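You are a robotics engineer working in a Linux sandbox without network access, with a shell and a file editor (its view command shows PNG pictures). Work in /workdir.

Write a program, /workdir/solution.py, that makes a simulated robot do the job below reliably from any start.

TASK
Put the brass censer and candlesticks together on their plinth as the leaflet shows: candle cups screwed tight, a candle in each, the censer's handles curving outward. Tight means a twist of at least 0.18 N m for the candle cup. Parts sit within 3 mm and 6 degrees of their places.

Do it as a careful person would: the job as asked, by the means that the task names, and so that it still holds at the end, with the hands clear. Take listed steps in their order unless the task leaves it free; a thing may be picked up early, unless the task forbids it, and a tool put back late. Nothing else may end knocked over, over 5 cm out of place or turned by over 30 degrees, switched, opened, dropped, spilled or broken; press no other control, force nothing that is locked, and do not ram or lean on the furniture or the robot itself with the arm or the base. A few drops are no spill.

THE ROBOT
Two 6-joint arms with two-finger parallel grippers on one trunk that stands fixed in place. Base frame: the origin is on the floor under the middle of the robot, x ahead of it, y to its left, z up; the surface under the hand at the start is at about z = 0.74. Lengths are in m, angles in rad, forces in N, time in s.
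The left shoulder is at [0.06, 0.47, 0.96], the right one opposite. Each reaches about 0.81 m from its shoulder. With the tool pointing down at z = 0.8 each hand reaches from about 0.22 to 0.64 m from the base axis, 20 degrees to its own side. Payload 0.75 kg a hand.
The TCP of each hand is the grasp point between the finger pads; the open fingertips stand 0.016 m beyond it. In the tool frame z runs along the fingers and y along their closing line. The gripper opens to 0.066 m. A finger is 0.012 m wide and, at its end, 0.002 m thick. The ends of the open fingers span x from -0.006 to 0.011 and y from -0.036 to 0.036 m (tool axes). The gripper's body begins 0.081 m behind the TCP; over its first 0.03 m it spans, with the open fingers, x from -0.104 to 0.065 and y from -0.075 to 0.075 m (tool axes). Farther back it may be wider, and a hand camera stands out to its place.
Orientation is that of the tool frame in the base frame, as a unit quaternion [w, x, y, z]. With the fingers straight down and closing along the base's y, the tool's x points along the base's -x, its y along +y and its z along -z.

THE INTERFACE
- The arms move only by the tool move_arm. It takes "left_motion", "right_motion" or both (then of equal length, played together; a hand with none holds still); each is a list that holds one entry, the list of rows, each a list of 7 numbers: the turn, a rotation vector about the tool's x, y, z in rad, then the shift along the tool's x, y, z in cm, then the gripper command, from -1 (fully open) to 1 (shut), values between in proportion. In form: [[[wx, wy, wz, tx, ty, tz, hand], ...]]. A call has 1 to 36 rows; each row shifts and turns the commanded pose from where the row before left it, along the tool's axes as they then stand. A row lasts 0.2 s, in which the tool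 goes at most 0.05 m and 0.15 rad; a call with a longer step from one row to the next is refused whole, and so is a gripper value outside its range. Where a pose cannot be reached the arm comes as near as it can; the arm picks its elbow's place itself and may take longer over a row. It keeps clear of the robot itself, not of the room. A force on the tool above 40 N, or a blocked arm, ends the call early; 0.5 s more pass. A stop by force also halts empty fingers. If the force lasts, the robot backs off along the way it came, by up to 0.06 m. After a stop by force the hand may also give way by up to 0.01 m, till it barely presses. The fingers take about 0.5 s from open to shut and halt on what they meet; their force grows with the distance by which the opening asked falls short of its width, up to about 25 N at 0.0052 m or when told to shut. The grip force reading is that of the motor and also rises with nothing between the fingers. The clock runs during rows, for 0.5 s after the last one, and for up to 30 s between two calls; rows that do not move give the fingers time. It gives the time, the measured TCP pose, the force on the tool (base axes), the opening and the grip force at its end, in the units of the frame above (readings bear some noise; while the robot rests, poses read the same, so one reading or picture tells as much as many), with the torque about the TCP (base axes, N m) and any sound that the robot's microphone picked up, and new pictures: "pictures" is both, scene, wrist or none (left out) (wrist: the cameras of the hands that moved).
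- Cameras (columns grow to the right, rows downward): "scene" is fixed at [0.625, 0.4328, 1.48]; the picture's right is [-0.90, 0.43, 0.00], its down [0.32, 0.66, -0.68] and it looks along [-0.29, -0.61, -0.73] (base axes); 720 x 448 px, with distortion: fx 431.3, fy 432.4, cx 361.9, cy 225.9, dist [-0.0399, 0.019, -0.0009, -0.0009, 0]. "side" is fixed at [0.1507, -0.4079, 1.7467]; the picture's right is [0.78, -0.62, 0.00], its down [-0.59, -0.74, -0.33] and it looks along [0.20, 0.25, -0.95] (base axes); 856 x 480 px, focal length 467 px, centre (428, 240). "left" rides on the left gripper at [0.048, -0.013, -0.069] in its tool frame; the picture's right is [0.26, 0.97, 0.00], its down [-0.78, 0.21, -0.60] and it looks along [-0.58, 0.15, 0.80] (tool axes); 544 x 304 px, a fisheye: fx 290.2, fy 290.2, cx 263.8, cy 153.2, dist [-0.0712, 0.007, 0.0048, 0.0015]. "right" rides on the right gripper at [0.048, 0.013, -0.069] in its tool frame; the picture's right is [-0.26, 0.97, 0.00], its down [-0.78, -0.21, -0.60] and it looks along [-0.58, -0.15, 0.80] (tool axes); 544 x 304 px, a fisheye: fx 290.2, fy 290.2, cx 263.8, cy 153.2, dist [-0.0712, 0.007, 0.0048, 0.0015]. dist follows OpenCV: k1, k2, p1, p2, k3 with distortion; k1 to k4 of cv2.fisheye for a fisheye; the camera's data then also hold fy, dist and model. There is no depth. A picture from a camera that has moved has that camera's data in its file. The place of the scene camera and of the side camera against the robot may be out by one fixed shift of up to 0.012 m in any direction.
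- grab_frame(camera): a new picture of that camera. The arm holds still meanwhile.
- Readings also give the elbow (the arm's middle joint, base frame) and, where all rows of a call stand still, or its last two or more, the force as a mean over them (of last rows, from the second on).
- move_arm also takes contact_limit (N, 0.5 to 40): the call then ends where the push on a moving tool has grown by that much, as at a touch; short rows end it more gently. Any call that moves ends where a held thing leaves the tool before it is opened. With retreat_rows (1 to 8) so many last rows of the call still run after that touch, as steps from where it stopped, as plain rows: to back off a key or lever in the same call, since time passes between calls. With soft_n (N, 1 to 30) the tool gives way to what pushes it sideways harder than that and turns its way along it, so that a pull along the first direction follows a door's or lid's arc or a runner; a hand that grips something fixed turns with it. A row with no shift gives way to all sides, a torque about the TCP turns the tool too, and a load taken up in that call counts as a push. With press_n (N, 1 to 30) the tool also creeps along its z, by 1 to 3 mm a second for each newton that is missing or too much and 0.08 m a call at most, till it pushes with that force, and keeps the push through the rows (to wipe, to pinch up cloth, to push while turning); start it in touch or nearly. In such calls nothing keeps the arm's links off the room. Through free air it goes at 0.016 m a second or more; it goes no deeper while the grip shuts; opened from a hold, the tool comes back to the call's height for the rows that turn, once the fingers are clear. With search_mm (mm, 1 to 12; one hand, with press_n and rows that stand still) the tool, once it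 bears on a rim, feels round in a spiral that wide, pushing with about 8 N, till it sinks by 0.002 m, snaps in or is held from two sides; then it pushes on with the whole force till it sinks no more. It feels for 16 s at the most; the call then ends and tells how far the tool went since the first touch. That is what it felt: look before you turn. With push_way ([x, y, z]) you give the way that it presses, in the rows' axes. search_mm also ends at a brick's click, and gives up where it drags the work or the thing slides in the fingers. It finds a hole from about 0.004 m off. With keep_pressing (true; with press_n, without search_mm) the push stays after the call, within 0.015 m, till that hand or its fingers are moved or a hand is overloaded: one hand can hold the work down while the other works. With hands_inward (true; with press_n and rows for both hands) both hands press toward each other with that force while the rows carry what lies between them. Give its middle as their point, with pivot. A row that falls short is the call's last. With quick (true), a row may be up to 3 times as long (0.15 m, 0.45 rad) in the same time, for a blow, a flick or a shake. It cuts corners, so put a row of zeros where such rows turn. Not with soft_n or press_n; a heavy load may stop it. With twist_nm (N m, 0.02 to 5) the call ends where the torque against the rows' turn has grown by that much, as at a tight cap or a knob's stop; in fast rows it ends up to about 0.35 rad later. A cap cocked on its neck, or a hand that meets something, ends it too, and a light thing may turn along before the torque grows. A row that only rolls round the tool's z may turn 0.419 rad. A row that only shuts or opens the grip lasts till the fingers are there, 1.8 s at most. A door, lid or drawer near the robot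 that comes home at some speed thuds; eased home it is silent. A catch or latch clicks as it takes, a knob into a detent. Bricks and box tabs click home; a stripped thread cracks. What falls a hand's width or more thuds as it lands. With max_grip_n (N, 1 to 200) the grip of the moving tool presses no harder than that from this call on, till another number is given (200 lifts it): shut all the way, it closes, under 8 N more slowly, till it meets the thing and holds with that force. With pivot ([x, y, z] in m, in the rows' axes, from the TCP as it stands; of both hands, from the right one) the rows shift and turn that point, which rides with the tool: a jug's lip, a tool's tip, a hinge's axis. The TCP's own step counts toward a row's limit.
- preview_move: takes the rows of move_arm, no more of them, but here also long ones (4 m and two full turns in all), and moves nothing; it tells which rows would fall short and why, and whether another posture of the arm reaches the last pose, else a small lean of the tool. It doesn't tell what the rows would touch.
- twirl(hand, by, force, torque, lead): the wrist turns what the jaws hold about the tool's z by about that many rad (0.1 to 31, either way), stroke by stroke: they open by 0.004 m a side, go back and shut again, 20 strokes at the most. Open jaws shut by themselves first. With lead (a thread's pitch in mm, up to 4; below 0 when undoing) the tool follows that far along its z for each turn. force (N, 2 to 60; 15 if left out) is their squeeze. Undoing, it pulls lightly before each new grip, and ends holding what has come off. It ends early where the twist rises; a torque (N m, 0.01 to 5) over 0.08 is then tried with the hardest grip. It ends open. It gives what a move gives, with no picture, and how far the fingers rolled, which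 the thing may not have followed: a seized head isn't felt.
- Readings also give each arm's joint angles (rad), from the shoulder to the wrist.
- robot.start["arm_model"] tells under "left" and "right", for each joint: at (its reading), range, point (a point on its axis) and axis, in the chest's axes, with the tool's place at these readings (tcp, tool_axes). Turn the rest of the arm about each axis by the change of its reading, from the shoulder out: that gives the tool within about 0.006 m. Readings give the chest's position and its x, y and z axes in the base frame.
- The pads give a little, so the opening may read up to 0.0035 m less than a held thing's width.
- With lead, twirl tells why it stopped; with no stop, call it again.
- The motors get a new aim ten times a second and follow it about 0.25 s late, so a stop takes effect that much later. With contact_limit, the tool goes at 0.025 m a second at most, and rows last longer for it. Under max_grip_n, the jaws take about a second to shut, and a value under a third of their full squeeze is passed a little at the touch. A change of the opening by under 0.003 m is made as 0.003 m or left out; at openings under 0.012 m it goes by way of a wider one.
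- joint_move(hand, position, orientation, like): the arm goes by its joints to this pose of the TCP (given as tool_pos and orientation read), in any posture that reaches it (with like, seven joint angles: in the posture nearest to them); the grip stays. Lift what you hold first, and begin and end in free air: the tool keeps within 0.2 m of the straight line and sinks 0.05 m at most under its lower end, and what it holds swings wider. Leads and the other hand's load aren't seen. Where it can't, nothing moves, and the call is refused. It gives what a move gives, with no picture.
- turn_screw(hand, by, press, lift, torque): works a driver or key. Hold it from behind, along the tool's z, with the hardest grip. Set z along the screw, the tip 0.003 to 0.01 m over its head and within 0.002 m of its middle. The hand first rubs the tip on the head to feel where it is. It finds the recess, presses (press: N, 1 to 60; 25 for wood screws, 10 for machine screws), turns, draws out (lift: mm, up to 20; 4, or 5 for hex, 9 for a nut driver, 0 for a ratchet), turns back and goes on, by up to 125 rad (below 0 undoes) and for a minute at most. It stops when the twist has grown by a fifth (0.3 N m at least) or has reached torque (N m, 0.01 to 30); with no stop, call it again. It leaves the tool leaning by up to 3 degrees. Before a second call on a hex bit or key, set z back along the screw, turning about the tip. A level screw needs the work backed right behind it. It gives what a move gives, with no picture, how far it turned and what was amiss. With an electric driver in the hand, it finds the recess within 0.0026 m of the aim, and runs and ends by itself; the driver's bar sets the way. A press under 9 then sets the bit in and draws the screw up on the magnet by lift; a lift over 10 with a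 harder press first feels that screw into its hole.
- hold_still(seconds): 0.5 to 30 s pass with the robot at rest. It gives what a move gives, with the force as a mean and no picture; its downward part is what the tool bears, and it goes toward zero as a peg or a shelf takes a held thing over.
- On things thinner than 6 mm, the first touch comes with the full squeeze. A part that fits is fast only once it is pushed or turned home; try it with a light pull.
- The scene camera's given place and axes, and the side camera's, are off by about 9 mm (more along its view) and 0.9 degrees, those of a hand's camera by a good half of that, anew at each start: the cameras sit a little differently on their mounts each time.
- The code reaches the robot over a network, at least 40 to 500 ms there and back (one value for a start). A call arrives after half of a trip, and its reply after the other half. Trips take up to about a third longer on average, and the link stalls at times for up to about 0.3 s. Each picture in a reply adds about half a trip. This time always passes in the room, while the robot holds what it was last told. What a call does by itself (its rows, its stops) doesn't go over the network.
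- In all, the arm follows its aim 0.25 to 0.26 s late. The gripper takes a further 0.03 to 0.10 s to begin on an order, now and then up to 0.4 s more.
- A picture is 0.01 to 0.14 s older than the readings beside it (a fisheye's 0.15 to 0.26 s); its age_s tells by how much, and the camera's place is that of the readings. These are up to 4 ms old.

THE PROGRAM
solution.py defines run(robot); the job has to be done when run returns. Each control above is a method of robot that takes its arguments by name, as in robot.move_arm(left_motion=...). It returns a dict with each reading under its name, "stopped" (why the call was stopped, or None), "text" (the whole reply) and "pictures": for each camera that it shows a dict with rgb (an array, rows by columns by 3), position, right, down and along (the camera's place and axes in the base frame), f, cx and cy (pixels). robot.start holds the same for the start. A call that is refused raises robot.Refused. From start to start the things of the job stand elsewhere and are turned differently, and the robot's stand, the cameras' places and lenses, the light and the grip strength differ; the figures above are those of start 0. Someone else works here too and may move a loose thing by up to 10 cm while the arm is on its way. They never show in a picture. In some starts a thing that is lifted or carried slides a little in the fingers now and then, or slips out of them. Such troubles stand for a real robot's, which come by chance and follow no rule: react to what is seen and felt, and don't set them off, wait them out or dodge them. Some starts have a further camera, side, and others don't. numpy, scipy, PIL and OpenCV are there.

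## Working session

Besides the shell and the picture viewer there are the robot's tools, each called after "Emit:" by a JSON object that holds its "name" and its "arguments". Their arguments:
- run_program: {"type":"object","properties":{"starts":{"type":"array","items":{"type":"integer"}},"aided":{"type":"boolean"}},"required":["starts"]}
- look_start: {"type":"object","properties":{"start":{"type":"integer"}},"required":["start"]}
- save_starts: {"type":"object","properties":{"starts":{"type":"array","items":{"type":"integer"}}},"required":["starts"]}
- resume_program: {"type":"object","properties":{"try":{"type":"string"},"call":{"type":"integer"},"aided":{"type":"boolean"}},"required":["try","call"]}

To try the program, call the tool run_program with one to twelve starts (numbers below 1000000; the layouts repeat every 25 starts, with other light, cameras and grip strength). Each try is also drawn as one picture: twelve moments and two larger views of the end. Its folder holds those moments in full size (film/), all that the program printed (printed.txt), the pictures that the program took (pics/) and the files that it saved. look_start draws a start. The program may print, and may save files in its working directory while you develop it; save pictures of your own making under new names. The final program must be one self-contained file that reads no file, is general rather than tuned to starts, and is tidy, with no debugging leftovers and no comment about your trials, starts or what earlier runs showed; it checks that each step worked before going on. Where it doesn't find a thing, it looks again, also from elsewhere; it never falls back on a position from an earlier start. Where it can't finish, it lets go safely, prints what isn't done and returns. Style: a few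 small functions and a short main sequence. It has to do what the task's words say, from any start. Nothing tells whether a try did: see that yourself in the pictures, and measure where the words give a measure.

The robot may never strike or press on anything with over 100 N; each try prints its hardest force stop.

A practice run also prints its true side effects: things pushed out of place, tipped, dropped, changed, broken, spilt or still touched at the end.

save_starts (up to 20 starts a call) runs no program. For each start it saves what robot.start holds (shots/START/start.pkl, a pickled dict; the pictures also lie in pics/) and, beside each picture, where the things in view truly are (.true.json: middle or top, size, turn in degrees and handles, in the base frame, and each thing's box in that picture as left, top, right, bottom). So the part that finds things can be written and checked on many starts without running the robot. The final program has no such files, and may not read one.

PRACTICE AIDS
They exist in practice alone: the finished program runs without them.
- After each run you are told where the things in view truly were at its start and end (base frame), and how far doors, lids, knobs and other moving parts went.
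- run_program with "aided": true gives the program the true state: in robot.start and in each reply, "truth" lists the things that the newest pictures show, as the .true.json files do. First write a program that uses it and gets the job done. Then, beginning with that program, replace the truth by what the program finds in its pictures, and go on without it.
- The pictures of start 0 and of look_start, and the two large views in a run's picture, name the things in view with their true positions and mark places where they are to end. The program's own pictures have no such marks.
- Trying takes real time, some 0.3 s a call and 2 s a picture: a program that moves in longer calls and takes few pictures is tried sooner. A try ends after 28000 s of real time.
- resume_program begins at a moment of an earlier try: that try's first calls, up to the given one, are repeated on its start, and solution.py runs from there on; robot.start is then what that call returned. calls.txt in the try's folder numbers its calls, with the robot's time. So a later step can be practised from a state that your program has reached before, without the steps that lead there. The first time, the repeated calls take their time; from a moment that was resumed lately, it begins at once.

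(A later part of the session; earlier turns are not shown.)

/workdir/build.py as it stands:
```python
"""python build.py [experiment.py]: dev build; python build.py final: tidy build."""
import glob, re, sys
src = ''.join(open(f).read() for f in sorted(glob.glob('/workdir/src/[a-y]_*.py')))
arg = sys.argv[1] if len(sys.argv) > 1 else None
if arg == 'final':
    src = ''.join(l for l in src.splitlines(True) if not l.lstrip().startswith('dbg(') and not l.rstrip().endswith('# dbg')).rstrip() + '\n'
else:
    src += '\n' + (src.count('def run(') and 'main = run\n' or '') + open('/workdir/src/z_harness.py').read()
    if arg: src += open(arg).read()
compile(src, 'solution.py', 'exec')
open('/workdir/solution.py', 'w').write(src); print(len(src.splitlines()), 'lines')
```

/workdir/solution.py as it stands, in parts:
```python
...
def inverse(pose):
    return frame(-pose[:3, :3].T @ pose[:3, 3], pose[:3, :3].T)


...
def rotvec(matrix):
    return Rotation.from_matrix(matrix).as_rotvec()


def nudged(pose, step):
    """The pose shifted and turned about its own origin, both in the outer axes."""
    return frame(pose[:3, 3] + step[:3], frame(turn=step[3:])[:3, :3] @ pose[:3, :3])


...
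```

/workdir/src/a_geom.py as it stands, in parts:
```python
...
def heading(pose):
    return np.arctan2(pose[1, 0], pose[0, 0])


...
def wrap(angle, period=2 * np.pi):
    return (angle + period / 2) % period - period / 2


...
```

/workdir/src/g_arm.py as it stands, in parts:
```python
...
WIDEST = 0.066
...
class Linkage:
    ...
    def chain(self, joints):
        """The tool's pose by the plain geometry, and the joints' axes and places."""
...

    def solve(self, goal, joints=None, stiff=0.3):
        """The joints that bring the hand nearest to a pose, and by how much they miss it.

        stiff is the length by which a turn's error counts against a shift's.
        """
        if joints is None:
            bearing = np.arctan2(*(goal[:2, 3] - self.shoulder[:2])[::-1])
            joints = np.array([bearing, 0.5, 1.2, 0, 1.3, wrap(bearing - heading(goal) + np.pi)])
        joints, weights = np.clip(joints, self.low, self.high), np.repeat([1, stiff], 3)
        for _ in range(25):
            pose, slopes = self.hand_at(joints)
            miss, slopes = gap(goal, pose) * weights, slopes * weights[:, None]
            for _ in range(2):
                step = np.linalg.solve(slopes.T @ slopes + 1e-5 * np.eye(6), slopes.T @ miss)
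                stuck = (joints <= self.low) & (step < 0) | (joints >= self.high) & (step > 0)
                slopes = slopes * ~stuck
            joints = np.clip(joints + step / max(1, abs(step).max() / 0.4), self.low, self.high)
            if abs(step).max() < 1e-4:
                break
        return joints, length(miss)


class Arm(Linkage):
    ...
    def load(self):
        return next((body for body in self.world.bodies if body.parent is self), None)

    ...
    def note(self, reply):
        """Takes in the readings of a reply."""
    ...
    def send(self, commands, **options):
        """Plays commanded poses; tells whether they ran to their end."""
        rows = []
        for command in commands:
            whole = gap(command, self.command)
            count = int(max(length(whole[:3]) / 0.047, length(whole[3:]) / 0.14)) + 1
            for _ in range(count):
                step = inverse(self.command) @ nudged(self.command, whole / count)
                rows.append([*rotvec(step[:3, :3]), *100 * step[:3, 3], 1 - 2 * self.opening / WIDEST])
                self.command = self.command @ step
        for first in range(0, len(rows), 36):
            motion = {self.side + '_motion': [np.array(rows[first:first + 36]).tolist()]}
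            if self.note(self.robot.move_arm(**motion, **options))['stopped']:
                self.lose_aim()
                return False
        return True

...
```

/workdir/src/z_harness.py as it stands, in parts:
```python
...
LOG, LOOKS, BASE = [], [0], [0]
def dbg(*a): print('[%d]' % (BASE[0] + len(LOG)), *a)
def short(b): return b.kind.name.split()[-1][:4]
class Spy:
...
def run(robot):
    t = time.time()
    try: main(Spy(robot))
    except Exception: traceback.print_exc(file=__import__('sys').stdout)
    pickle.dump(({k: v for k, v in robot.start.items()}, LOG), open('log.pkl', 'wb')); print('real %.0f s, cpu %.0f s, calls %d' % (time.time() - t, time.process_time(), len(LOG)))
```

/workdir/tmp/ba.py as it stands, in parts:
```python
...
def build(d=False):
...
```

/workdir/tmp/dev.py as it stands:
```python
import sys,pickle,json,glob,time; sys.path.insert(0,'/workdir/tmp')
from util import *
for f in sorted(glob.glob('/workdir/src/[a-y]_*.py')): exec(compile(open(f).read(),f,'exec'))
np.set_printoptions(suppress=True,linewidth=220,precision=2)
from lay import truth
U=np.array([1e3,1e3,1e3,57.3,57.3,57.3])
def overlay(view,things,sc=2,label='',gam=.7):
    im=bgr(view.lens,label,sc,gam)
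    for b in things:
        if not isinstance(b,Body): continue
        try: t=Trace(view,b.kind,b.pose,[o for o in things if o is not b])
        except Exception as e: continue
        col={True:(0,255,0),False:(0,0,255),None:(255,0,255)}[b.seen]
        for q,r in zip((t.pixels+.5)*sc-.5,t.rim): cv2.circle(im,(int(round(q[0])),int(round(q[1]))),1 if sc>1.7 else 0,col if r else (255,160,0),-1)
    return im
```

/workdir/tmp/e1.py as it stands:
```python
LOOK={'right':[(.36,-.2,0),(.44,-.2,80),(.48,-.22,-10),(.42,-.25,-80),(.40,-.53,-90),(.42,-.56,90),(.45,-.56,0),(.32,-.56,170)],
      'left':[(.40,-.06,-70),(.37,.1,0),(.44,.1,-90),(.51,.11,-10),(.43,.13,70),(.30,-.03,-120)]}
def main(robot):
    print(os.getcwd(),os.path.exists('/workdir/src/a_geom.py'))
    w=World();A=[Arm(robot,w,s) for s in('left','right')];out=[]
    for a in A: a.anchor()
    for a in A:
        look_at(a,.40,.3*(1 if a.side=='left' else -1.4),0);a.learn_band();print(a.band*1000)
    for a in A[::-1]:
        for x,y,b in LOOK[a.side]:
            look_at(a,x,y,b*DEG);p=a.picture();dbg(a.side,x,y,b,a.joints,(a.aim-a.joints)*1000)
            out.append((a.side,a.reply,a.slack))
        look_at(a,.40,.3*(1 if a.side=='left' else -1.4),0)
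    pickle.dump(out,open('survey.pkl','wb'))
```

Emit:
{"name": "run_program", "arguments": {"starts": [1,3,7,10,12,19]}}

```text
start 1: the program ran to its end; ended at 10 s after 5 calls; force stops 0; side effects: none; picture: runs/007_start1/film.png
truly, at the start (base frame, m): rosewood plinth middle [0.427, -0.261, 0.753], turned 134.0 degrees; candlestick foot middle [0.275, 0.115, 0.796], turned -90.0 degrees; candlestick stem middle [0.45, 0.14, 0.772], turned -90.0 degrees; drip pan middle [0.358, 0.115, 0.75], turned -90.0 degrees; red candle middle [0.498, 0.09, 0.777], turned -90.0 degrees; candlestick foot middle [0.275, 0.005, 0.796], turned -90.0 degrees; candlestick stem middle [0.45, -0.02, 0.772], turned -90.0 degrees; drip pan middle [0.358, 0.005, 0.75], turned -90.0 degrees; red candle middle [0.498, 0.03, 0.777], turned -90.0 degrees; censer pedestal middle [0.279, -0.505, 0.767], turned -90.0 degrees; censer bowl middle [0.349, -0.6, 0.769], turned -90.0 degrees; censer handle middle [0.369, -0.498, 0.776], turned -90.0 degrees; censer handle middle [0.429, -0.498, 0.776], turned -90.0 degrees; censer lid middle [0.471, -0.627, 0.765], turned -147.0 degrees; lotus bud finial middle [0.292, -0.597, 0.76], turned 73.0 degrees; candle cup middle [0.435, 0.085, 0.758], turned -90.0 degrees
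truly, at the end (base frame, m): rosewood plinth middle [0.427, -0.261, 0.753], turned 134.0 degrees; candlestick foot middle [0.275, 0.115, 0.796], turned -90.0 degrees; candlestick stem middle [0.45, 0.14, 0.772], turned -90.0 degrees; drip pan middle [0.358, 0.115, 0.75], turned -90.0 degrees; red candle middle [0.498, 0.09, 0.777], turned -90.0 degrees; candlestick foot middle [0.275, 0.005, 0.796], turned -90.0 degrees; candlestick stem middle [0.45, -0.02, 0.772], turned -90.0 degrees; drip pan middle [0.358, 0.005, 0.75], turned -90.0 degrees; red candle middle [0.498, 0.03, 0.777], turned -90.0 degrees; censer pedestal middle [0.279, -0.505, 0.767], turned -90.0 degrees; censer bowl middle [0.349, -0.6, 0.769], turned -90.0 degrees; censer handle middle [0.369, -0.498, 0.776], turned -90.0 degrees; censer handle middle [0.429, -0.498, 0.776], turned -90.0 degrees; censer lid middle [0.471, -0.627, 0.765], turned -147.0 degrees; lotus bud finial middle [0.292, -0.597, 0.76], turned 73.0 degrees; candle cup middle [0.435, 0.085, 0.758], turned -90.0 degrees
/workdir/runs/007_start1 True
[2] travel height 0.970
Traceback (most recent call last):
  File "solution.py", line 1024, in run
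    try: main(Spy(robot))
         ~~~~^^^^^^^^^^^^
  File "solution.py", line 1034, in main
    look_at(a,.40,.3*(1 if a.side=='left' else -1.4),0);a.learn_band();print(a.band*1000)
                                                        ~~~~~~~~~~~~^^
  File "solution.py", line 811, in learn_band
    self.follow([self.joints + step], 0.3)
    ~~~~~~~~~~~^^^^^^^^^^^^^^^^^^^^^^^^^^^
  File "solution.py", line 791, in follow
    return self.send([self.chain(aim)[0] for aim in aims + aims[-1:]], **options)
           ~~~~~~~~~^^^^^^^^^^^^^^^^^^^^^^^^^^^^^^^^^^^^^^^^^^^^^^^^^^^^^^^^^^^^^
  File "solution.py", line 761, in send
    rows.append([*rotvec(step[:3, :3]), *100 * step[:3, 3], 1 - 2 * self.opening / WIDEST])
                  ~~~~~~^^^^^^^^^^^^^^
  File "solution.py", line 38, in rotvec
    return Rotation.from_matrix(matrix).as_rotvec()
           ~~~~~~~~~~~~~~~~~~~~^^^^^^^^
  File "scipy/spatial/transform/_rotation.pyx", line 1143, in scipy.spatial.transform._rotation.Rotation.from_matrix
ValueError: Non-positive determinant (left-handed or null coordinate frame) in rotation matrix 0: [[ 0.  0. -0.]
 [ 0.  0. -0.]
 [-0. -0.  0.]].
real 6 s, cpu 0 s, calls 5

start 3: the program ran to its end; ended at 9 s after 5 calls; force stops 0; side effects: none; picture: runs/007_start3/film.png
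truly, at the start (base frame, m): rosewood plinth middle [0.425, -0.189, 0.753], turned -79.0 degrees; candlestick foot middle [0.375, 0.165, 0.796], turned -90.0 degrees; candlestick stem middle [0.55, 0.19, 0.772], turned -90.0 degrees; drip pan middle [0.458, 0.165, 0.75], turned -90.0 degrees; red candle middle [0.598, 0.14, 0.777], turned -90.0 degrees; candlestick foot middle [0.375, 0.055, 0.796], turned -90.0 degrees; candlestick stem middle [0.55, 0.03, 0.772], turned -90.0 degrees; drip pan middle [0.458, 0.055, 0.75], turned -90.0 degrees; red candle middle [0.598, 0.08, 0.777], turned -90.0 degrees; censer pedestal middle [0.364, -0.465, 0.767], turned -74.0 degrees; censer bowl middle [0.358, -0.62, 0.769], turned -74.0 degrees; censer handle middle [0.439, -0.458, 0.776], turned -86.0 degrees; censer handle middle [0.499, -0.453, 0.776], turned -86.0 degrees; censer lid middle [0.503, -0.525, 0.765], turned 10.0 degrees; lotus bud finial middle [0.485, -0.62, 0.76], turned 96.0 degrees; candle cup middle [0.535, 0.135, 0.758], turned -90.0 degrees
truly, at the end (base frame, m): rosewood plinth middle [0.425, -0.189, 0.753], turned -79.0 degrees; candlestick foot middle [0.375, 0.165, 0.796], turned -90.0 degrees; candlestick stem middle [0.55, 0.19, 0.772], turned -90.0 degrees; drip pan middle [0.458, 0.165, 0.75], turned -90.0 degrees; red candle middle [0.598, 0.14, 0.777], turned -90.0 degrees; candlestick foot middle [0.375, 0.055, 0.796], turned -90.0 degrees; candlestick stem middle [0.55, 0.03, 0.772], turned -90.0 degrees; drip pan middle [0.458, 0.055, 0.75], turned -90.0 degrees; red candle middle [0.598, 0.08, 0.777], turned -90.0 degrees; censer pedestal middle [0.364, -0.465, 0.767], turned -74.0 degrees; censer bowl middle [0.358, -0.62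, 0.769], turned -74.0 degrees; censer handle middle [0.439, -0.458, 0.776], turned -86.0 degrees; censer handle middle [0.499, -0.453, 0.776], turned -86.0 degrees; censer lid middle [0.503, -0.525, 0.765], turned 10.0 degrees; lotus bud finial middle [0.485, -0.62, 0.76], turned 96.0 degrees; candle cup middle [0.535, 0.135, 0.758], turned -90.0 degrees
/workdir/runs/007_start3 True
[2] travel height 0.970
Traceback (most recent call last):
  File "solution.py", line 1024, in run
    try: main(Spy(robot))
         ~~~~^^^^^^^^^^^^
  File "solution.py", line 1034, in main
    look_at(a,.40,.3*(1 if a.side=='left' else -1.4),0);a.learn_band();print(a.band*1000)
                                                        ~~~~~~~~~~~~^^
  File "solution.py", line 811, in learn_band
    self.follow([self.joints + step], 0.3)
    ~~~~~~~~~~~^^^^^^^^^^^^^^^^^^^^^^^^^^^
  File "solution.py", line 791, in follow
    return self.send([self.chain(aim)[0] for aim in aims + aims[-1:]], **options)
           ~~~~~~~~~^^^^^^^^^^^^^^^^^^^^^^^^^^^^^^^^^^^^^^^^^^^^^^^^^^^^^^^^^^^^^
  File "solution.py", line 761, in send
    rows.append([*rotvec(step[:3, :3]), *100 * step[:3, 3], 1 - 2 * self.opening / WIDEST])
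                  ~~~~~~^^^^^^^^^^^^^^
  File "solution.py", line 38, in rotvec
    return Rotation.from_matrix(matrix).as_rotvec()
           ~~~~~~~~~~~~~~~~~~~~^^^^^^^^
  File "scipy/spatial/transform/_rotation.pyx", line 1143, in scipy.spatial.transform._rotation.Rotation.from_matrix
ValueError: Non-positive determinant (left-handed or null coordinate frame) in rotation matrix 0: [[7.19e+07 1.14e+09 1.10e+07]
 [1.14e+09 1.81e+10 1.74e+08]
 [1.10e+07 1.74e+08 1.68e+06]].
real 6 s, cpu 0 s, calls 5

start 7: the program ran to its end; ended at 10 s after 4 calls; force stops 0; side effects: none; picture: runs/007_start7/film.png
truly, at the start (base frame, m): rosewood plinth middle [0.437, -0.264, 0.753], turned 83.0 degrees; candlestick foot middle [0.275, 0.115, 0.796], turned -90.0 degrees; candlestick stem middle [0.45, 0.14, 0.772], turned -90.0 degrees; drip pan middle [0.358, 0.115, 0.75], turned -90.0 degrees; red candle middle [0.498, 0.09, 0.777], turned -90.0 degrees; candlestick foot middle [0.275, 0.005, 0.796], turned -90.0 degrees; candlestick stem middle [0.45, -0.02, 0.772], turned -90.0 degrees; drip pan middle [0.358, 0.005, 0.75], turned -90.0 degrees; red candle middle [0.498, 0.03, 0.777], turned -90.0 degrees; censer pedestal middle [0.28, -0.505, 0.767], turned -90.0 degrees; censer bowl middle [0.391, -0.652, 0.769], turned 2.0 degrees; censer handle middle [0.37, -0.498, 0.776], turned -90.0 degrees; censer handle middle [0.43, -0.498, 0.776], turned -90.0 degrees; censer lid middle [0.466, -0.564, 0.765], turned -134.0 degrees; lotus bud finial middle [0.294, -0.601, 0.76], turned -178.0 degrees; candle cup middle [0.435, 0.085, 0.758], turned -90.0 degrees
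truly, at the end (base frame, m): rosewood plinth middle [0.437, -0.264, 0.753], turned 83.0 degrees; candlestick foot middle [0.275, 0.115, 0.796], turned -90.0 degrees; candlestick stem middle [0.45, 0.14, 0.772], turned -90.0 degrees; drip pan middle [0.358, 0.115, 0.75], turned -90.0 degrees; red candle middle [0.498, 0.09, 0.777], turned -90.0 degrees; candlestick foot middle [0.275, 0.005, 0.796], turned -90.0 degrees; candlestick stem middle [0.45, -0.02, 0.772], turned -90.0 degrees; drip pan middle [0.358, 0.005, 0.75], turned -90.0 degrees; red candle middle [0.498, 0.03, 0.777], turned -90.0 degrees; censer pedestal middle [0.28, -0.505, 0.767], turned -90.0 degrees; censer bowl middle [0.391, -0.652, 0.769], turned 2.0 degrees; censer handle middle [0.37, -0.498, 0.776], turned -90.0 degrees; censer handle middle [0.43, -0.498, 0.776], turned -90.0 degrees; censer lid middle [0.466, -0.564, 0.765], turned -134.0 degrees; lotus bud finial middle [0.294, -0.601, 0.76], turned -178.0 degrees; candle cup middle [0.435, 0.085, 0.758], turned -90.0 degrees
/workdir/runs/007_start7 True
[2] travel height 0.970
Traceback (most recent call last):
  File "solution.py", line 1024, in run
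    try: main(Spy(robot))
         ~~~~^^^^^^^^^^^^
  File "solution.py", line 1034, in main
    look_at(a,.40,.3*(1 if a.side=='left' else -1.4),0);a.learn_band();print(a.band*1000)
    ~~~~~~~^^^^^^^^^^^^^^^^^^^^^^^^^^^^^^^^^^^^^^^^^^^^
  File "solution.py", line 925, in look_at
    travel(arm, arm.solve(pose, stiff=0.1)[0])
    ~~~~~~^^^^^^^^^^^^^^^^^^^^^^^^^^^^^^^^^^^^
  File "solution.py", line 915, in travel
    if not arm.follow([stop], speed):
           ~~~~~~~~~~^^^^^^^^^^^^^^^
  File "solution.py", line 791, in follow
    return self.send([self.chain(aim)[0] for aim in aims + aims[-1:]], **options)
           ~~~~~~~~~^^^^^^^^^^^^^^^^^^^^^^^^^^^^^^^^^^^^^^^^^^^^^^^^^^^^^^^^^^^^^
  File "solution.py", line 761, in send
    rows.append([*rotvec(step[:3, :3]), *100 * step[:3, 3], 1 - 2 * self.opening / WIDEST])
                  ~~~~~~^^^^^^^^^^^^^^
  File "solution.py", line 38, in rotvec
    return Rotation.from_matrix(matrix).as_rotvec()
           ~~~~~~~~~~~~~~~~~~~~^^^^^^^^
  File "scipy/spatial/transform/_rotation.pyx", line 1143, in scipy.spatial.transform._rotation.Rotation.from_matrix
ValueError: Non-positive determinant (left-handed or null coordinate frame) in rotation matrix 0: [[9.04e+09 1.66e+10 3.24e+11]
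 [1.66e+10 3.03e+10 5.94e+11]
 [3.24e+11 5.94e+11 1.16e+13]].
real 7 s, cpu 0 s, calls 4

start 10: the program ran to its end; ended at 7 s after 4 calls; force stops 0; side effects: none; picture: runs/007_start10/film.png
truly, at the start (base frame, m): rosewood plinth middle [0.519, -0.242, 0.753], turned 4.0 degrees; candlestick foot middle [0.375, 0.165, 0.796], turned -90.0 degrees; candlestick stem middle [0.55, 0.19, 0.772], turned -90.0 degrees; drip pan middle [0.458, 0.165, 0.75], turned -90.0 degrees; red candle middle [0.598, 0.14, 0.777], turned -90.0 degrees; candlestick foot middle [0.375, 0.055, 0.796], turned -90.0 degrees; candlestick stem middle [0.55, 0.03, 0.772], turned -90.0 degrees; drip pan middle [0.458, 0.055, 0.75], turned -90.0 degrees; red candle middle [0.598, 0.08, 0.777], turned -90.0 degrees; censer pedestal middle [0.368, -0.474, 0.767], turned -86.0 degrees; censer bowl middle [0.372, -0.621, 0.769], turned 77.0 degrees; censer handle middle [0.457, -0.461, 0.776], turned -86.0 degrees; censer handle middle [0.517, -0.457, 0.776], turned -86.0 degrees; censer lid middle [0.532, -0.599, 0.765], turned 2.0 degrees; lotus bud finial middle [0.517, -0.504, 0.76], turned -139.0 degrees; candle cup middle [0.535, 0.135, 0.758], turned -90.0 degrees
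truly, at the end (base frame, m): rosewood plinth middle [0.519, -0.242, 0.753], turned 4.0 degrees; candlestick foot middle [0.375, 0.165, 0.796], turned -90.0 degrees; candlestick stem middle [0.55, 0.19, 0.772], turned -90.0 degrees; drip pan middle [0.458, 0.165, 0.75], turned -90.0 degrees; red candle middle [0.598, 0.14, 0.777], turned -90.0 degrees; candlestick foot middle [0.375, 0.055, 0.796], turned -90.0 degrees; candlestick stem middle [0.55, 0.03, 0.772], turned -90.0 degrees; drip pan middle [0.458, 0.055, 0.75], turned -90.0 degrees; red candle middle [0.598, 0.08, 0.777], turned -90.0 degrees; censer pedestal middle [0.368, -0.474, 0.767], turned -86.0 degrees; censer bowl middle [0.372, -0.621, 0.769], turned 77.0 degrees; censer handle middle [0.457, -0.461, 0.776], turned -86.0 degrees; censer handle middle [0.517, -0.457, 0.776], turned -86.0 degrees; censer lid middle [0.532, -0.599, 0.765], turned 2.0 degrees; lotus bud finial middle [0.517, -0.504, 0.76], turned -139.0 degrees; candle cup middle [0.535, 0.135, 0.758], turned -90.0 degrees
/workdir/runs/007_start10 True
[2] travel height 1.006
Traceback (most recent call last):
  File "solution.py", line 1024, in run
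    try: main(Spy(robot))
         ~~~~^^^^^^^^^^^^
  File "solution.py", line 1034, in main
    look_at(a,.40,.3*(1 if a.side=='left' else -1.4),0);a.learn_band();print(a.band*1000)
                                                        ~~~~~~~~~~~~^^
  File "solution.py", line 811, in learn_band
    self.follow([self.joints + step], 0.3)
    ~~~~~~~~~~~^^^^^^^^^^^^^^^^^^^^^^^^^^^
  File "solution.py", line 791, in follow
    return self.send([self.chain(aim)[0] for aim in aims + aims[-1:]], **options)
           ~~~~~~~~~^^^^^^^^^^^^^^^^^^^^^^^^^^^^^^^^^^^^^^^^^^^^^^^^^^^^^^^^^^^^^
  File "solution.py", line 761, in send
    rows.append([*rotvec(step[:3, :3]), *100 * step[:3, 3], 1 - 2 * self.opening / WIDEST])
                  ~~~~~~^^^^^^^^^^^^^^
  File "solution.py", line 38, in rotvec
    return Rotation.from_matrix(matrix).as_rotvec()
           ~~~~~~~~~~~~~~~~~~~~^^^^^^^^
  File "scipy/spatial/transform/_rotation.pyx", line 1143, in scipy.spatial.transform._rotation.Rotation.from_matrix
ValueError: Non-positive determinant (left-handed or null coordinate frame) in rotation matrix 0: [[2.47e+43 4.24e+42 3.87e+42]
 [4.24e+42 7.30e+41 6.67e+41]
 [3.87e+42 6.67e+41 6.09e+41]].
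real 5 s, cpu 0 s, calls 4

start 12: the program ran to its end; ended at 2 s after 2 calls; force stops 0; side effects: none; picture: runs/007_start12/film.png
truly, at the start (base frame, m): rosewood plinth middle [0.478, -0.213, 0.753], turned -71.0 degrees; candlestick foot middle [0.326, 0.186, 0.796], turned -93.0 degrees; candlestick stem middle [0.502, 0.2, 0.772], turned -93.0 degrees; drip pan middle [0.409, 0.181, 0.75], turned -93.0 degrees; red candle middle [0.547, 0.148, 0.777], turned -93.0 degrees; candlestick foot middle [0.32, 0.076, 0.796], turned -93.0 degrees; candlestick stem middle [0.493, 0.041, 0.772], turned -93.0 degrees; drip pan middle [0.403, 0.071, 0.75], turned -93.0 degrees; red candle middle [0.544, 0.088, 0.777], turned -93.0 degrees; censer pedestal middle [0.315, -0.516, 0.767], turned 174.0 degrees; censer bowl middle [0.394, -0.618, 0.769], turned -166.0 degrees; censer handle middle [0.415, -0.467, 0.776], turned -85.0 degrees; censer handle middle [0.475, -0.462, 0.776], turned -85.0 degrees; censer lid middle [0.525, -0.486, 0.765], turned 178.0 degrees; lotus bud finial middle [0.518, -0.621, 0.76], turned 14.0 degrees; candle cup middle [0.484, 0.146, 0.758], turned -93.0 degrees
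truly, at the end (base frame, m): rosewood plinth middle [0.478, -0.213, 0.753], turned -71.0 degrees; candlestick foot middle [0.326, 0.186, 0.796], turned -93.0 degrees; candlestick stem middle [0.502, 0.2, 0.772], turned -93.0 degrees; drip pan middle [0.409, 0.181, 0.75], turned -93.0 degrees; red candle middle [0.547, 0.148, 0.777], turned -93.0 degrees; candlestick foot middle [0.32, 0.076, 0.796], turned -93.0 degrees; candlestick stem middle [0.493, 0.041, 0.772], turned -93.0 degrees; drip pan middle [0.403, 0.071, 0.75], turned -93.0 degrees; red candle middle [0.544, 0.088, 0.777], turned -93.0 degrees; censer pedestal middle [0.315, -0.516, 0.767], turned 174.0 degrees; censer bowl middle [0.394, -0.618, 0.769], turned -166.0 degrees; censer handle middle [0.415, -0.467, 0.776], turned -85.0 degrees; censer handle middle [0.475, -0.462, 0.776], turned -85.0 degrees; censer lid middle [0.525, -0.486, 0.765], turned 178.0 degrees; lotus bud finial middle [0.518, -0.621, 0.76], turned 14.0 degrees; candle cup middle [0.484, 0.146, 0.758], turned -93.0 degrees
/workdir/runs/007_start12 True
[2] travel height 0.980
Traceback (most recent call last):
  File "solution.py", line 1024, in run
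    try: main(Spy(robot))
         ~~~~^^^^^^^^^^^^
  File "solution.py", line 1034, in main
    look_at(a,.40,.3*(1 if a.side=='left' else -1.4),0);a.learn_band();print(a.band*1000)
    ~~~~~~~^^^^^^^^^^^^^^^^^^^^^^^^^^^^^^^^^^^^^^^^^^^^
  File "solution.py", line 925, in look_at
    travel(arm, arm.solve(pose, stiff=0.1)[0])
    ~~~~~~^^^^^^^^^^^^^^^^^^^^^^^^^^^^^^^^^^^^
  File "solution.py", line 915, in travel
    if not arm.follow([stop], speed):
           ~~~~~~~~~~^^^^^^^^^^^^^^^
  File "solution.py", line 791, in follow
    return self.send([self.chain(aim)[0] for aim in aims + aims[-1:]], **options)
           ~~~~~~~~~^^^^^^^^^^^^^^^^^^^^^^^^^^^^^^^^^^^^^^^^^^^^^^^^^^^^^^^^^^^^^
  File "solution.py", line 761, in send
    rows.append([*rotvec(step[:3, :3]), *100 * step[:3, 3], 1 - 2 * self.opening / WIDEST])
                  ~~~~~~^^^^^^^^^^^^^^
  File "solution.py", line 38, in rotvec
    return Rotation.from_matrix(matrix).as_rotvec()
           ~~~~~~~~~~~~~~~~~~~~^^^^^^^^
  File "scipy/spatial/transform/_rotation.pyx", line 1143, in scipy.spatial.transform._rotation.Rotation.from_matrix
ValueError: Non-positive determinant (left-handed or null coordinate frame) in rotation matrix 0: [[ 8.33e+26 -1.13e+23  1.91e+24]
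 [-1.14e+23  8.33e+26  1.43e+24]
 [ 1.91e+24  1.43e+24  6.83e+21]].
real 1 s, cpu 0 s, calls 2

start 19: the program ran to its end; ended at 10 s after 5 calls; force stops 0; side effects: none; picture: runs/007_start19/film.png
truly, at the start (base frame, m): rosewood plinth middle [0.339, -0.187, 0.753], turned -91.0 degrees; candlestick foot middle [0.325, 0.165, 0.796], turned -90.0 degrees; candlestick stem middle [0.5, 0.19, 0.772], turned -90.0 degrees; drip pan middle [0.408, 0.165, 0.75], turned -90.0 degrees; red candle middle [0.548, 0.14, 0.777], turned -90.0 degrees; candlestick foot middle [0.325, 0.055, 0.796], turned -90.0 degrees; candlestick stem middle [0.5, 0.03, 0.772], turned -90.0 degrees; drip pan middle [0.408, 0.055, 0.75], turned -90.0 degrees; red candle middle [0.548, 0.08, 0.777], turned -90.0 degrees; censer pedestal middle [0.529, -0.468, 0.767], turned -87.0 degrees; censer bowl middle [0.398, -0.566, 0.769], turned -7.0 degrees; censer handle middle [0.42, -0.448, 0.776], turned -90.0 degrees; censer handle middle [0.48, -0.448, 0.776], turned -90.0 degrees; censer lid middle [0.505, -0.55, 0.765], turned -90.0 degrees; lotus bud finial middle [0.304, -0.53, 0.76], turned 0.0 degrees; candle cup middle [0.485, 0.135, 0.758], turned -90.0 degrees
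truly, at the end (base frame, m): rosewood plinth middle [0.339, -0.187, 0.753], turned -91.0 degrees; candlestick foot middle [0.325, 0.165, 0.796], turned -90.0 degrees; candlestick stem middle [0.5, 0.19, 0.772], turned -90.0 degrees; drip pan middle [0.408, 0.165, 0.75], turned -90.0 degrees; red candle middle [0.548, 0.14, 0.777], turned -90.0 degrees; candlestick foot middle [0.325, 0.055, 0.796], turned -90.0 degrees; candlestick stem middle [0.5, 0.03, 0.772], turned -90.0 degrees; drip pan middle [0.408, 0.055, 0.75], turned -90.0 degrees; red candle middle [0.548, 0.08, 0.777], turned -90.0 degrees; censer pedestal middle [0.529, -0.468, 0.767], turned -87.0 degrees; censer bowl middle [0.398, -0.566, 0.769], turned -7.0 degrees; censer handle middle [0.42, -0.448, 0.776], turned -90.0 degrees; censer handle middle [0.48, -0.448, 0.776], turned -90.0 degrees; censer lid middle [0.505, -0.55, 0.765], turned -90.0 degrees; lotus bud finial middle [0.304, -0.53, 0.76], turned 0.0 degrees; candle cup middle [0.485, 0.135, 0.758], turned -90.0 degrees
/workdir/runs/007_start19 True
[2] travel height 0.970
Traceback (most recent call last):
  File "solution.py", line 1024, in run
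    try: main(Spy(robot))
         ~~~~^^^^^^^^^^^^
  File "solution.py", line 1034, in main
    look_at(a,.40,.3*(1 if a.side=='left' else -1.4),0);a.learn_band();print(a.band*1000)
                                                        ~~~~~~~~~~~~^^
  File "solution.py", line 811, in learn_band
    self.follow([self.joints + step], 0.3)
    ~~~~~~~~~~~^^^^^^^^^^^^^^^^^^^^^^^^^^^
  File "solution.py", line 791, in follow
    return self.send([self.chain(aim)[0] for aim in aims + aims[-1:]], **options)
           ~~~~~~~~~^^^^^^^^^^^^^^^^^^^^^^^^^^^^^^^^^^^^^^^^^^^^^^^^^^^^^^^^^^^^^
  File "solution.py", line 761, in send
    rows.append([*rotvec(step[:3, :3]), *100 * step[:3, 3], 1 - 2 * self.opening / WIDEST])
                  ~~~~~~^^^^^^^^^^^^^^
  File "solution.py", line 38, in rotvec
    return Rotation.from_matrix(matrix).as_rotvec()
           ~~~~~~~~~~~~~~~~~~~~^^^^^^^^
  File "scipy/spatial/transform/_rotation.pyx", line 1143, in scipy.spatial.transform._rotation.Rotation.from_matrix
ValueError: Non-positive determinant (left-handed or null coordinate frame) in rotation matrix 0: [[ 4.91e+17 -5.63e+16  4.29e+15]
 [-5.63e+16  6.44e+15 -4.91e+14]
 [ 4.29e+15 -4.91e+14  3.74e+13]].
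real 6 s, cpu 0 s, calls 5
```

```bash
cd /workdir; python - <<'E'
s=open('src/g_arm.py').read()
s=s.replace('''                step = inverse(self.command) @ nudged(self.command, whole / count)
                rows.append([*rotvec(step[:3, :3]), *100 * step[:3, 3], 1 - 2 * self.opening / WIDEST])
                self.command = self.command @ step
''','''                shift, turn = whole.reshape(2, 3) / count @ self.command[:3, :3]
                rows.append([*turn, *100 * shift, 1 - 2 * self.opening / WIDEST])
                self.command = nudged(self.command, whole / count)
''')
open('src/g_arm.py','w').write(s)
s=open('src/z_harness.py').read()
s=s.replace("def dbg(*a): print('[%d]' % (BASE[0] + len(LOG)), *a)","def dbg(*a):\n    with open('dbg.txt', 'a') as f: print('[%d]' % (BASE[0] + len(LOG)), *a, file=f)")
s=s.replace("traceback.print_exc(file=__import__('sys').stdout)","dbg(traceback.format_exc()); print(traceback.format_exc()[-400:])")
open('src/z_harness.py','w').write(s)
E
cat > tmp/fake.py <<'E'
# perfect-tracking stand-in without pictures, for smoke tests
import os,sys,pickle,numpy as np
os.makedirs('/tmp/fake',exist_ok=True);os.chdir('/tmp/fake');os.system('rm -f *')
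G={};exec(compile(open('/workdir/solution.py').read(),'solution.py','exec'),G)
class Fake:
    class Refused(Exception): pass
    def __init__(s,n):
        s.start=pickle.load(open(f'/workdir/shots/{n}/start.pkl','rb'));s.r=dict(s.start);s.L={h:G['Linkage'](s.start,h) for h in('left','right')};s.C={h:l.chain(l.joints)[0] for h,l in s.L.items()}
    def out(s,h):
        l=s.L[h];l.joints,m=l.solve(s.C[h],l.joints);T=l.chain(l.joints)[0];*x,w=G['Rotation'].from_matrix(T[:3,:3]).as_quat()
        s.r=dict(s.r,**{h+'_tool_pos':T[:3,3].round(4),h+'_orientation':np.round([w,*x],3),h+'_joint angles':np.insert(l.joints,2,0).round(3)});return s.r
    def move_arm(s,**k):
        for h in s.L:
            if h+'_motion' in k:
                assert 0<len(k[h+'_motion'][0])<=36
                for r in k[h+'_motion'][0]:
                    assert np.linalg.norm(r[:3])<=.15 and np.linalg.norm(r[3:6])<=5 and abs(r[6])<=1
                    s.C[h]=s.C[h]@G['frame'](np.array(r[3:6])/100,r[:3]);s.r[h+'_gripper_width']=(1-r[6])*.033;o=s.out(h)
        return o
    def joint_move(s,hand,position,orientation,like=None):
        w,*x=orientation;s.C[hand]=G['frame'](position,G['Rotation'].from_quat([*x,w]).as_matrix());return s.out(hand)
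    def grab_frame(s,camera): return s.r
G['run'](Fake(int(sys.argv[1]) if len(sys.argv)>1 else 0))
E
sed -i 's/print(a.band\*1000)/dbg(a.band*1000)/; /os.getcwd/d' tmp/e1.py; python build.py tmp/e1.py; python tmp/fake.py; grep -v travel /tmp/fake/dbg.txt; rm -rf runs/007*
```

```text
1040 lines
real 1 s, cpu 2 s, calls 66
[7] [0. 0. 0. 0. 0. 0.]
[11] [0. 0. 0. 0. 0. 0.]
[14] right 0.36 -0.2 0 [ 0.9  -0.01  1.88 -0.    1.26  0.9 ] [ 0.46 -0.05 -0.4  -0.38  0.03 -0.21]
[17] right 0.44 -0.2 80 [ 0.47  0.2   1.61 -0.    1.33 -0.93] [ 0.01 -0.14 -0.2   0.15 -0.12  0.3 ]
[20] right 0.48 -0.22 -10 [0.67 0.26 1.53 0.   1.35 0.84] [ 0.31 -0.36  0.32 -0.3   0.02  0.43]
[23] right 0.42 -0.25 -80 [ 0.72  0.37  1.36 -0.    1.41  2.12] [ 0.06 -0.21  0.22 -0.28 -0.02  0.26]
[26] right 0.4 -0.53 -90 [ 0.08 -0.01  1.89 -0.    1.26  1.65] [ 0.47  0.09  0.45 -0.28 -0.42 -0.29]
[30] right 0.42 -0.56 90 [-0.46  0.17  1.65 -0.    1.32 -2.03] [-0.02  0.01  0.43  0.24 -0.29 -0.31]
[33] right 0.45 -0.56 0 [-0.29 -0.09  1.99 -0.    1.25 -0.29] [ 0.33  0.4   0.02  0.24 -0.06  0.1 ]
[37] right 0.32 -0.56 170 [-0.31  0.05  1.82  0.02  1.27  2.97] [0.08 0.17 0.35 0.35 0.33 0.43]
[43] left 0.4 -0.06 -70 [ 0.97  0.74  0.73 -0.    1.67 -0.26] [-0.44  0.25  0.23 -0.07  0.12 -0.33]
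[46] left 0.37 0.1 0 [ 1.03  0.28  1.51 -0.    1.36  1.03] [-0.34  0.07 -0.09 -0.07  0.36 -0.15]
[50] left 0.44 0.1 -90 [0.54 0.07 2.25 2.26 0.3  2.97] [0.27 0.05 0.36 0.02 0.36 0.18]
[55] left 0.51 0.11 -10 [0.76 0.53 1.11 0.   1.51 0.58] [0.05 0.36 0.05 0.11 0.22 0.46]
[58] left 0.43 0.13 70 [0.89 0.72 0.77 0.   1.65 2.11] [-0.09 -0.07 -0.01  0.11 -0.02  0.32]
[62] left 0.3 -0.03 -120 [0.87 0.16 2.11 2.06 0.3  2.97] [-0.13 -0.4  -0.37  0.14 -0.02  0.65]
```

```bash
cd /workdir; python - <<'E'
s=open('src/g_arm.py').read()
a=s.index("        if joints is None:"); b=s.index("        for _ in range(25):")
s=s[:a]+'''        joints = np.clip(self.posture_toward(goal) if joints is None else joints, self.low, self.high)
        weights = np.repeat([1, stiff], 3)
'''+s[b:]
s=s.replace('''    def solve(self''','''    def posture_toward(self, goal):
        """An ordinary posture, with the arm and the hand turned the way of the goal."""
        bearings = [np.arctan2(*(place - self.shoulder)[1::-1]) for place in (goal[:3, 3], self.points[4])]
        joints = np.array([self.zero[0] + self.axes[0, 2] * (bearings[0] - bearings[1]), 0.5, 1.2, 0, 1.4, 0])
        pose, axes, _ = self.chain(joints)
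        joints[5] = wrap(np.sign(axes[5, 2]) * (heading(goal) - heading(pose)))
        return joints

    def solve(self''')
open('src/g_arm.py','w').write(s)
E
python build.py tmp/e1.py; python tmp/fake.py; grep -v travel /tmp/fake/dbg.txt | tail -7
```

```text
1046 lines
real 1 s, cpu 1 s, calls 61
[37] right 0.32 -0.56 170 [-0.31  0.05  1.82  0.02  1.27  2.97] [0.08 0.17 0.35 0.35 0.33 0.43]
[43] left 0.4 -0.06 -70 [ 0.97  0.74  0.73 -0.    1.67 -0.26] [-0.44  0.25  0.23 -0.07  0.12 -0.33]
[46] left 0.37 0.1 0 [ 1.03  0.28  1.51 -0.    1.36  1.03] [-0.34  0.07 -0.09 -0.07  0.36 -0.15]
[49] left 0.44 0.1 -90 [ 0.64  0.42  1.29 -0.    1.44 -0.93] [ 0.27  0.18  0.38 -0.07  0.43 -0.22]
[52] left 0.51 0.11 -10 [ 0.76  0.53  1.11 -0.    1.5   0.58] [-0.14 -0.01 -0.16 -0.07  0.02 -0.4 ]
[55] left 0.43 0.13 70 [ 0.89  0.72  0.77 -0.    1.65  2.11] [ 0.03 -0.2   0.19 -0.07  0.41 -0.22]
[59] left 0.3 -0.03 -120 [ 0.98  0.56  1.05 -0.    1.53 -1.11] [-0.07  0.37 -0.28 -0.07  0.35 -0.08]
```

Emit:
{"name": "run_program", "arguments": {"starts": [1,7,10,12]}}

```text
start 1: the program ran to its end; ended at 33 s after 14 calls; force stops 0; side effects: none; picture: runs/008_start1/film.png
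truly, at the start (base frame, m): rosewood plinth middle [0.427, -0.261, 0.753], turned 134.0 degrees; candlestick foot middle [0.275, 0.115, 0.796], turned -90.0 degrees; candlestick stem middle [0.45, 0.14, 0.772], turned -90.0 degrees; drip pan middle [0.358, 0.115, 0.75], turned -90.0 degrees; red candle middle [0.498, 0.09, 0.777], turned -90.0 degrees; candlestick foot middle [0.275, 0.005, 0.796], turned -90.0 degrees; candlestick stem middle [0.45, -0.02, 0.772], turned -90.0 degrees; drip pan middle [0.358, 0.005, 0.75], turned -90.0 degrees; red candle middle [0.498, 0.03, 0.777], turned -90.0 degrees; censer pedestal middle [0.279, -0.505, 0.767], turned -90.0 degrees; censer bowl middle [0.349, -0.6, 0.769], turned -90.0 degrees; censer handle middle [0.369, -0.498, 0.776], turned -90.0 degrees; censer handle middle [0.429, -0.498, 0.776], turned -90.0 degrees; censer lid middle [0.471, -0.627, 0.765], turned -147.0 degrees; lotus bud finial middle [0.292, -0.597, 0.76], turned 73.0 degrees; candle cup middle [0.435, 0.085, 0.758], turned -90.0 degrees
truly, at the end (base frame, m): rosewood plinth middle [0.427, -0.261, 0.753], turned 134.0 degrees; candlestick foot middle [0.275, 0.115, 0.796], turned -90.0 degrees; candlestick stem middle [0.45, 0.14, 0.772], turned -90.0 degrees; drip pan middle [0.358, 0.115, 0.75], turned -90.0 degrees; red candle middle [0.498, 0.09, 0.777], turned -90.0 degrees; candlestick foot middle [0.275, 0.005, 0.796], turned -90.0 degrees; candlestick stem middle [0.45, -0.02, 0.772], turned -90.0 degrees; drip pan middle [0.358, 0.005, 0.75], turned -90.0 degrees; red candle middle [0.498, 0.03, 0.777], turned -90.0 degrees; censer pedestal middle [0.279, -0.505, 0.767], turned -90.0 degrees; censer bowl middle [0.349,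 -0.6, 0.769], turned -90.0 degrees; censer handle middle [0.369, -0.498, 0.776], turned -90.0 degrees; censer handle middle [0.429, -0.498, 0.776], turned -90.0 degrees; censer lid middle [0.471, -0.627, 0.765], turned -147.0 degrees; lotus bud finial middle [0.292, -0.597, 0.76], turned 73.0 degrees; candle cup middle [0.435, 0.085, 0.758], turned -90.0 degrees
    ~~~~~~~~~^^
  File "solution.py", line 822, in picture
    return self.note(self.robot.grab_frame(camera=self.side))['pictures'][self.side]
           ~~~~~~~~~^^^^^^^^^^^^^^^^^^^^^^^^^^^^^^^^^^^^^^^^^
  File "solution.py", line 736, in note
    joints = np.array(reply[self.side + '_joint angles'])[JOINTS]
                      ~~~~~^^^^^^^^^^^^^^^^^^^^^^^^^^^^^
KeyError: 'right_joint angles'

real 22 s, cpu 0 s, calls 14

start 7: the program ran to its end; ended at 37 s after 14 calls; force stops 0; side effects: none; picture: runs/008_start7/film.png
truly, at the start (base frame, m): rosewood plinth middle [0.437, -0.264, 0.753], turned 83.0 degrees; candlestick foot middle [0.275, 0.115, 0.796], turned -90.0 degrees; candlestick stem middle [0.45, 0.14, 0.772], turned -90.0 degrees; drip pan middle [0.358, 0.115, 0.75], turned -90.0 degrees; red candle middle [0.498, 0.09, 0.777], turned -90.0 degrees; candlestick foot middle [0.275, 0.005, 0.796], turned -90.0 degrees; candlestick stem middle [0.45, -0.02, 0.772], turned -90.0 degrees; drip pan middle [0.358, 0.005, 0.75], turned -90.0 degrees; red candle middle [0.498, 0.03, 0.777], turned -90.0 degrees; censer pedestal middle [0.28, -0.505, 0.767], turned -90.0 degrees; censer bowl middle [0.391, -0.652, 0.769], turned 2.0 degrees; censer handle middle [0.37, -0.498, 0.776], turned -90.0 degrees; censer handle middle [0.43, -0.498, 0.776], turned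 -90.0 degrees; censer lid middle [0.466, -0.564, 0.765], turned -134.0 degrees; lotus bud finial middle [0.294, -0.601, 0.76], turned -178.0 degrees; candle cup middle [0.435, 0.085, 0.758], turned -90.0 degrees
truly, at the end (base frame, m): rosewood plinth middle [0.437, -0.264, 0.753], turned 83.0 degrees; candlestick foot middle [0.275, 0.115, 0.796], turned -90.0 degrees; candlestick stem middle [0.45, 0.14, 0.772], turned -90.0 degrees; drip pan middle [0.358, 0.115, 0.75], turned -90.0 degrees; red candle middle [0.498, 0.09, 0.777], turned -90.0 degrees; candlestick foot middle [0.275, 0.005, 0.796], turned -90.0 degrees; candlestick stem middle [0.45, -0.02, 0.772], turned -90.0 degrees; drip pan middle [0.358, 0.005, 0.75], turned -90.0 degrees; red candle middle [0.498, 0.03, 0.777], turned -90.0 degrees; censer pedestal middle [0.28, -0.505, 0.767], turned -90.0 degrees; censer bowl middle [0.391, -0.652, 0.769], turned 2.0 degrees; censer handle middle [0.37, -0.498, 0.776], turned -90.0 degrees; censer handle middle [0.43, -0.498, 0.776], turned -90.0 degrees; censer lid middle [0.466, -0.564, 0.765], turned -134.0 degrees; lotus bud finial middle [0.294, -0.601, 0.76], turned -178.0 degrees; candle cup middle [0.435, 0.085, 0.758], turned -90.0 degrees
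    ~~~~~~~~~^^
  File "solution.py", line 822, in picture
    return self.note(self.robot.grab_frame(camera=self.side))['pictures'][self.side]
           ~~~~~~~~~^^^^^^^^^^^^^^^^^^^^^^^^^^^^^^^^^^^^^^^^^
  File "solution.py", line 736, in note
    joints = np.array(reply[self.side + '_joint angles'])[JOINTS]
                      ~~~~~^^^^^^^^^^^^^^^^^^^^^^^^^^^^^
KeyError: 'right_joint angles'

real 25 s, cpu 0 s, calls 14

start 10: the program ran to its end; ended at 30 s after 13 calls; force stops 0; side effects: none; picture: runs/008_start10/film.png
truly, at the start (base frame, m): rosewood plinth middle [0.519, -0.242, 0.753], turned 4.0 degrees; candlestick foot middle [0.375, 0.165, 0.796], turned -90.0 degrees; candlestick stem middle [0.55, 0.19, 0.772], turned -90.0 degrees; drip pan middle [0.458, 0.165, 0.75], turned -90.0 degrees; red candle middle [0.598, 0.14, 0.777], turned -90.0 degrees; candlestick foot middle [0.375, 0.055, 0.796], turned -90.0 degrees; candlestick stem middle [0.55, 0.03, 0.772], turned -90.0 degrees; drip pan middle [0.458, 0.055, 0.75], turned -90.0 degrees; red candle middle [0.598, 0.08, 0.777], turned -90.0 degrees; censer pedestal middle [0.368, -0.474, 0.767], turned -86.0 degrees; censer bowl middle [0.372, -0.621, 0.769], turned 77.0 degrees; censer handle middle [0.457, -0.461, 0.776], turned -86.0 degrees; censer handle middle [0.517, -0.457, 0.776], turned -86.0 degrees; censer lid middle [0.532, -0.599, 0.765], turned 2.0 degrees; lotus bud finial middle [0.517, -0.504, 0.76], turned -139.0 degrees; candle cup middle [0.535, 0.135, 0.758], turned -90.0 degrees
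truly, at the end (base frame, m): rosewood plinth middle [0.519, -0.242, 0.753], turned 4.0 degrees; candlestick foot middle [0.375, 0.165, 0.796], turned -90.0 degrees; candlestick stem middle [0.55, 0.19, 0.772], turned -90.0 degrees; drip pan middle [0.458, 0.165, 0.75], turned -90.0 degrees; red candle middle [0.598, 0.14, 0.777], turned -90.0 degrees; candlestick foot middle [0.375, 0.055, 0.796], turned -90.0 degrees; candlestick stem middle [0.55, 0.03, 0.772], turned -90.0 degrees; drip pan middle [0.458, 0.055, 0.75], turned -90.0 degrees; red candle middle [0.598, 0.08, 0.777], turned -90.0 degrees; censer pedestal middle [0.368, -0.474, 0.767], turned -86.0 degrees; censer bowl middle [0.372, -0.621, 0.769], turned 77.0 degrees; censer handle middle [0.457, -0.461, 0.776], turned -86.0 degrees; censer handle middle [0.517, -0.457, 0.776], turned -86.0 degrees; censer lid middle [0.532, -0.599, 0.765], turned 2.0 degrees; lotus bud finial middle [0.517, -0.504, 0.76], turned -139.0 degrees; candle cup middle [0.535, 0.135, 0.758], turned -90.0 degrees
    ~~~~~~~~~^^
  File "solution.py", line 822, in picture
    return self.note(self.robot.grab_frame(camera=self.side))['pictures'][self.side]
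           ~~~~~~~~~^^^^^^^^^^^^^^^^^^^^^^^^^^^^^^^^^^^^^^^^^
  File "solution.py", line 736, in note
    joints = np.array(reply[self.side + '_joint angles'])[JOINTS]
                      ~~~~~^^^^^^^^^^^^^^^^^^^^^^^^^^^^^
KeyError: 'right_joint angles'

real 21 s, cpu 0 s, calls 13

start 12: the program ran to its end; ended at 36 s after 13 calls; force stops 0; side effects: none; picture: runs/008_start12/film.png
truly, at the start (base frame, m): rosewood plinth middle [0.478, -0.213, 0.753], turned -71.0 degrees; candlestick foot middle [0.326, 0.186, 0.796], turned -93.0 degrees; candlestick stem middle [0.502, 0.2, 0.772], turned -93.0 degrees; drip pan middle [0.409, 0.181, 0.75], turned -93.0 degrees; red candle middle [0.547, 0.148, 0.777], turned -93.0 degrees; candlestick foot middle [0.32, 0.076, 0.796], turned -93.0 degrees; candlestick stem middle [0.493, 0.041, 0.772], turned -93.0 degrees; drip pan middle [0.403, 0.071, 0.75], turned -93.0 degrees; red candle middle [0.544, 0.088, 0.777], turned -93.0 degrees; censer pedestal middle [0.315, -0.516, 0.767], turned 174.0 degrees; censer bowl middle [0.394, -0.618, 0.769], turned -166.0 degrees; censer handle middle [0.415, -0.467, 0.776], turned -85.0 degrees; censer handle middle [0.475, -0.462, 0.776], turned -85.0 degrees; censer lid middle [0.525, -0.486, 0.765], turned 178.0 degrees; lotus bud finial middle [0.518, -0.621, 0.76], turned 14.0 degrees; candle cup middle [0.484, 0.146, 0.758], turned -93.0 degrees
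truly, at the end (base frame, m): rosewood plinth middle [0.478, -0.213, 0.753], turned -71.0 degrees; candlestick foot middle [0.326, 0.186, 0.796], turned -93.0 degrees; candlestick stem middle [0.502, 0.2, 0.772], turned -93.0 degrees; drip pan middle [0.409, 0.181, 0.75], turned -93.0 degrees; red candle middle [0.547, 0.148, 0.777], turned -93.0 degrees; candlestick foot middle [0.32, 0.076, 0.796], turned -93.0 degrees; candlestick stem middle [0.493, 0.041, 0.772], turned -93.0 degrees; drip pan middle [0.403, 0.071, 0.75], turned -93.0 degrees; red candle middle [0.544, 0.088, 0.777], turned -93.0 degrees; censer pedestal middle [0.315, -0.516, 0.767], turned 174.0 degrees; censer bowl middle [0.394, -0.618, 0.769], turned -166.0 degrees; censer handle middle [0.415, -0.467, 0.776], turned -85.0 degrees; censer handle middle [0.475, -0.462, 0.776], turned -85.0 degrees; censer lid middle [0.525, -0.486, 0.765], turned 178.0 degrees; lotus bud finial middle [0.518, -0.621, 0.76], turned 14.0 degrees; candle cup middle [0.484, 0.146, 0.758], turned -93.0 degrees
    ~~~~~~~~~^^
  File "solution.py", line 822, in picture
    return self.note(self.robot.grab_frame(camera=self.side))['pictures'][self.side]
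           ~~~~~~~~~^^^^^^^^^^^^^^^^^^^^^^^^^^^^^^^^^^^^^^^^^
  File "solution.py", line 736, in note
    joints = np.array(reply[self.side + '_joint angles'])[JOINTS]
                      ~~~~~^^^^^^^^^^^^^^^^^^^^^^^^^^^^^
KeyError: 'right_joint angles'

real 24 s, cpu 0 s, calls 13
```

```bash
cd /workdir; python - <<'E'
s=open('src/g_arm.py').read()
s=s.replace("        return self.note(self.robot.grab_frame(camera=self.side))['pictures'][self.side]","        self.send([self.command], pictures='wrist')\n        return self.reply['pictures'][self.side]")
open('src/g_arm.py','w').write(s)
E
python build.py tmp/e1.py; python tmp/fake.py; cat runs/008*/dbg.txt | grep -v -e travel -e '^ ' -e Trace -e Key; rm -rf runs/008*
```

```text
1047 lines
real 1 s, cpu 1 s, calls 61
[7] [ 3.6 27.9 13.5  3.6  7.2  9. ]
[11] [ 0.9 24.3 13.5  7.2  5.4  0. ]

[6] [ 0.9 27.9 12.6  5.4  7.2  5.4]
[10] [ 5.4 27.9 13.5  3.6 10.8  5.4]

[6] [ 4.5 26.1 11.7  3.6  5.4  9. ]
[10] [ 3.6 24.3  9.   7.2  9.   5.4]

[7] [ 1.8 29.7  7.2  8.1 11.7  9. ]
[11] [ 9.9 20.7 13.5  0.   9.9 13.5]
```

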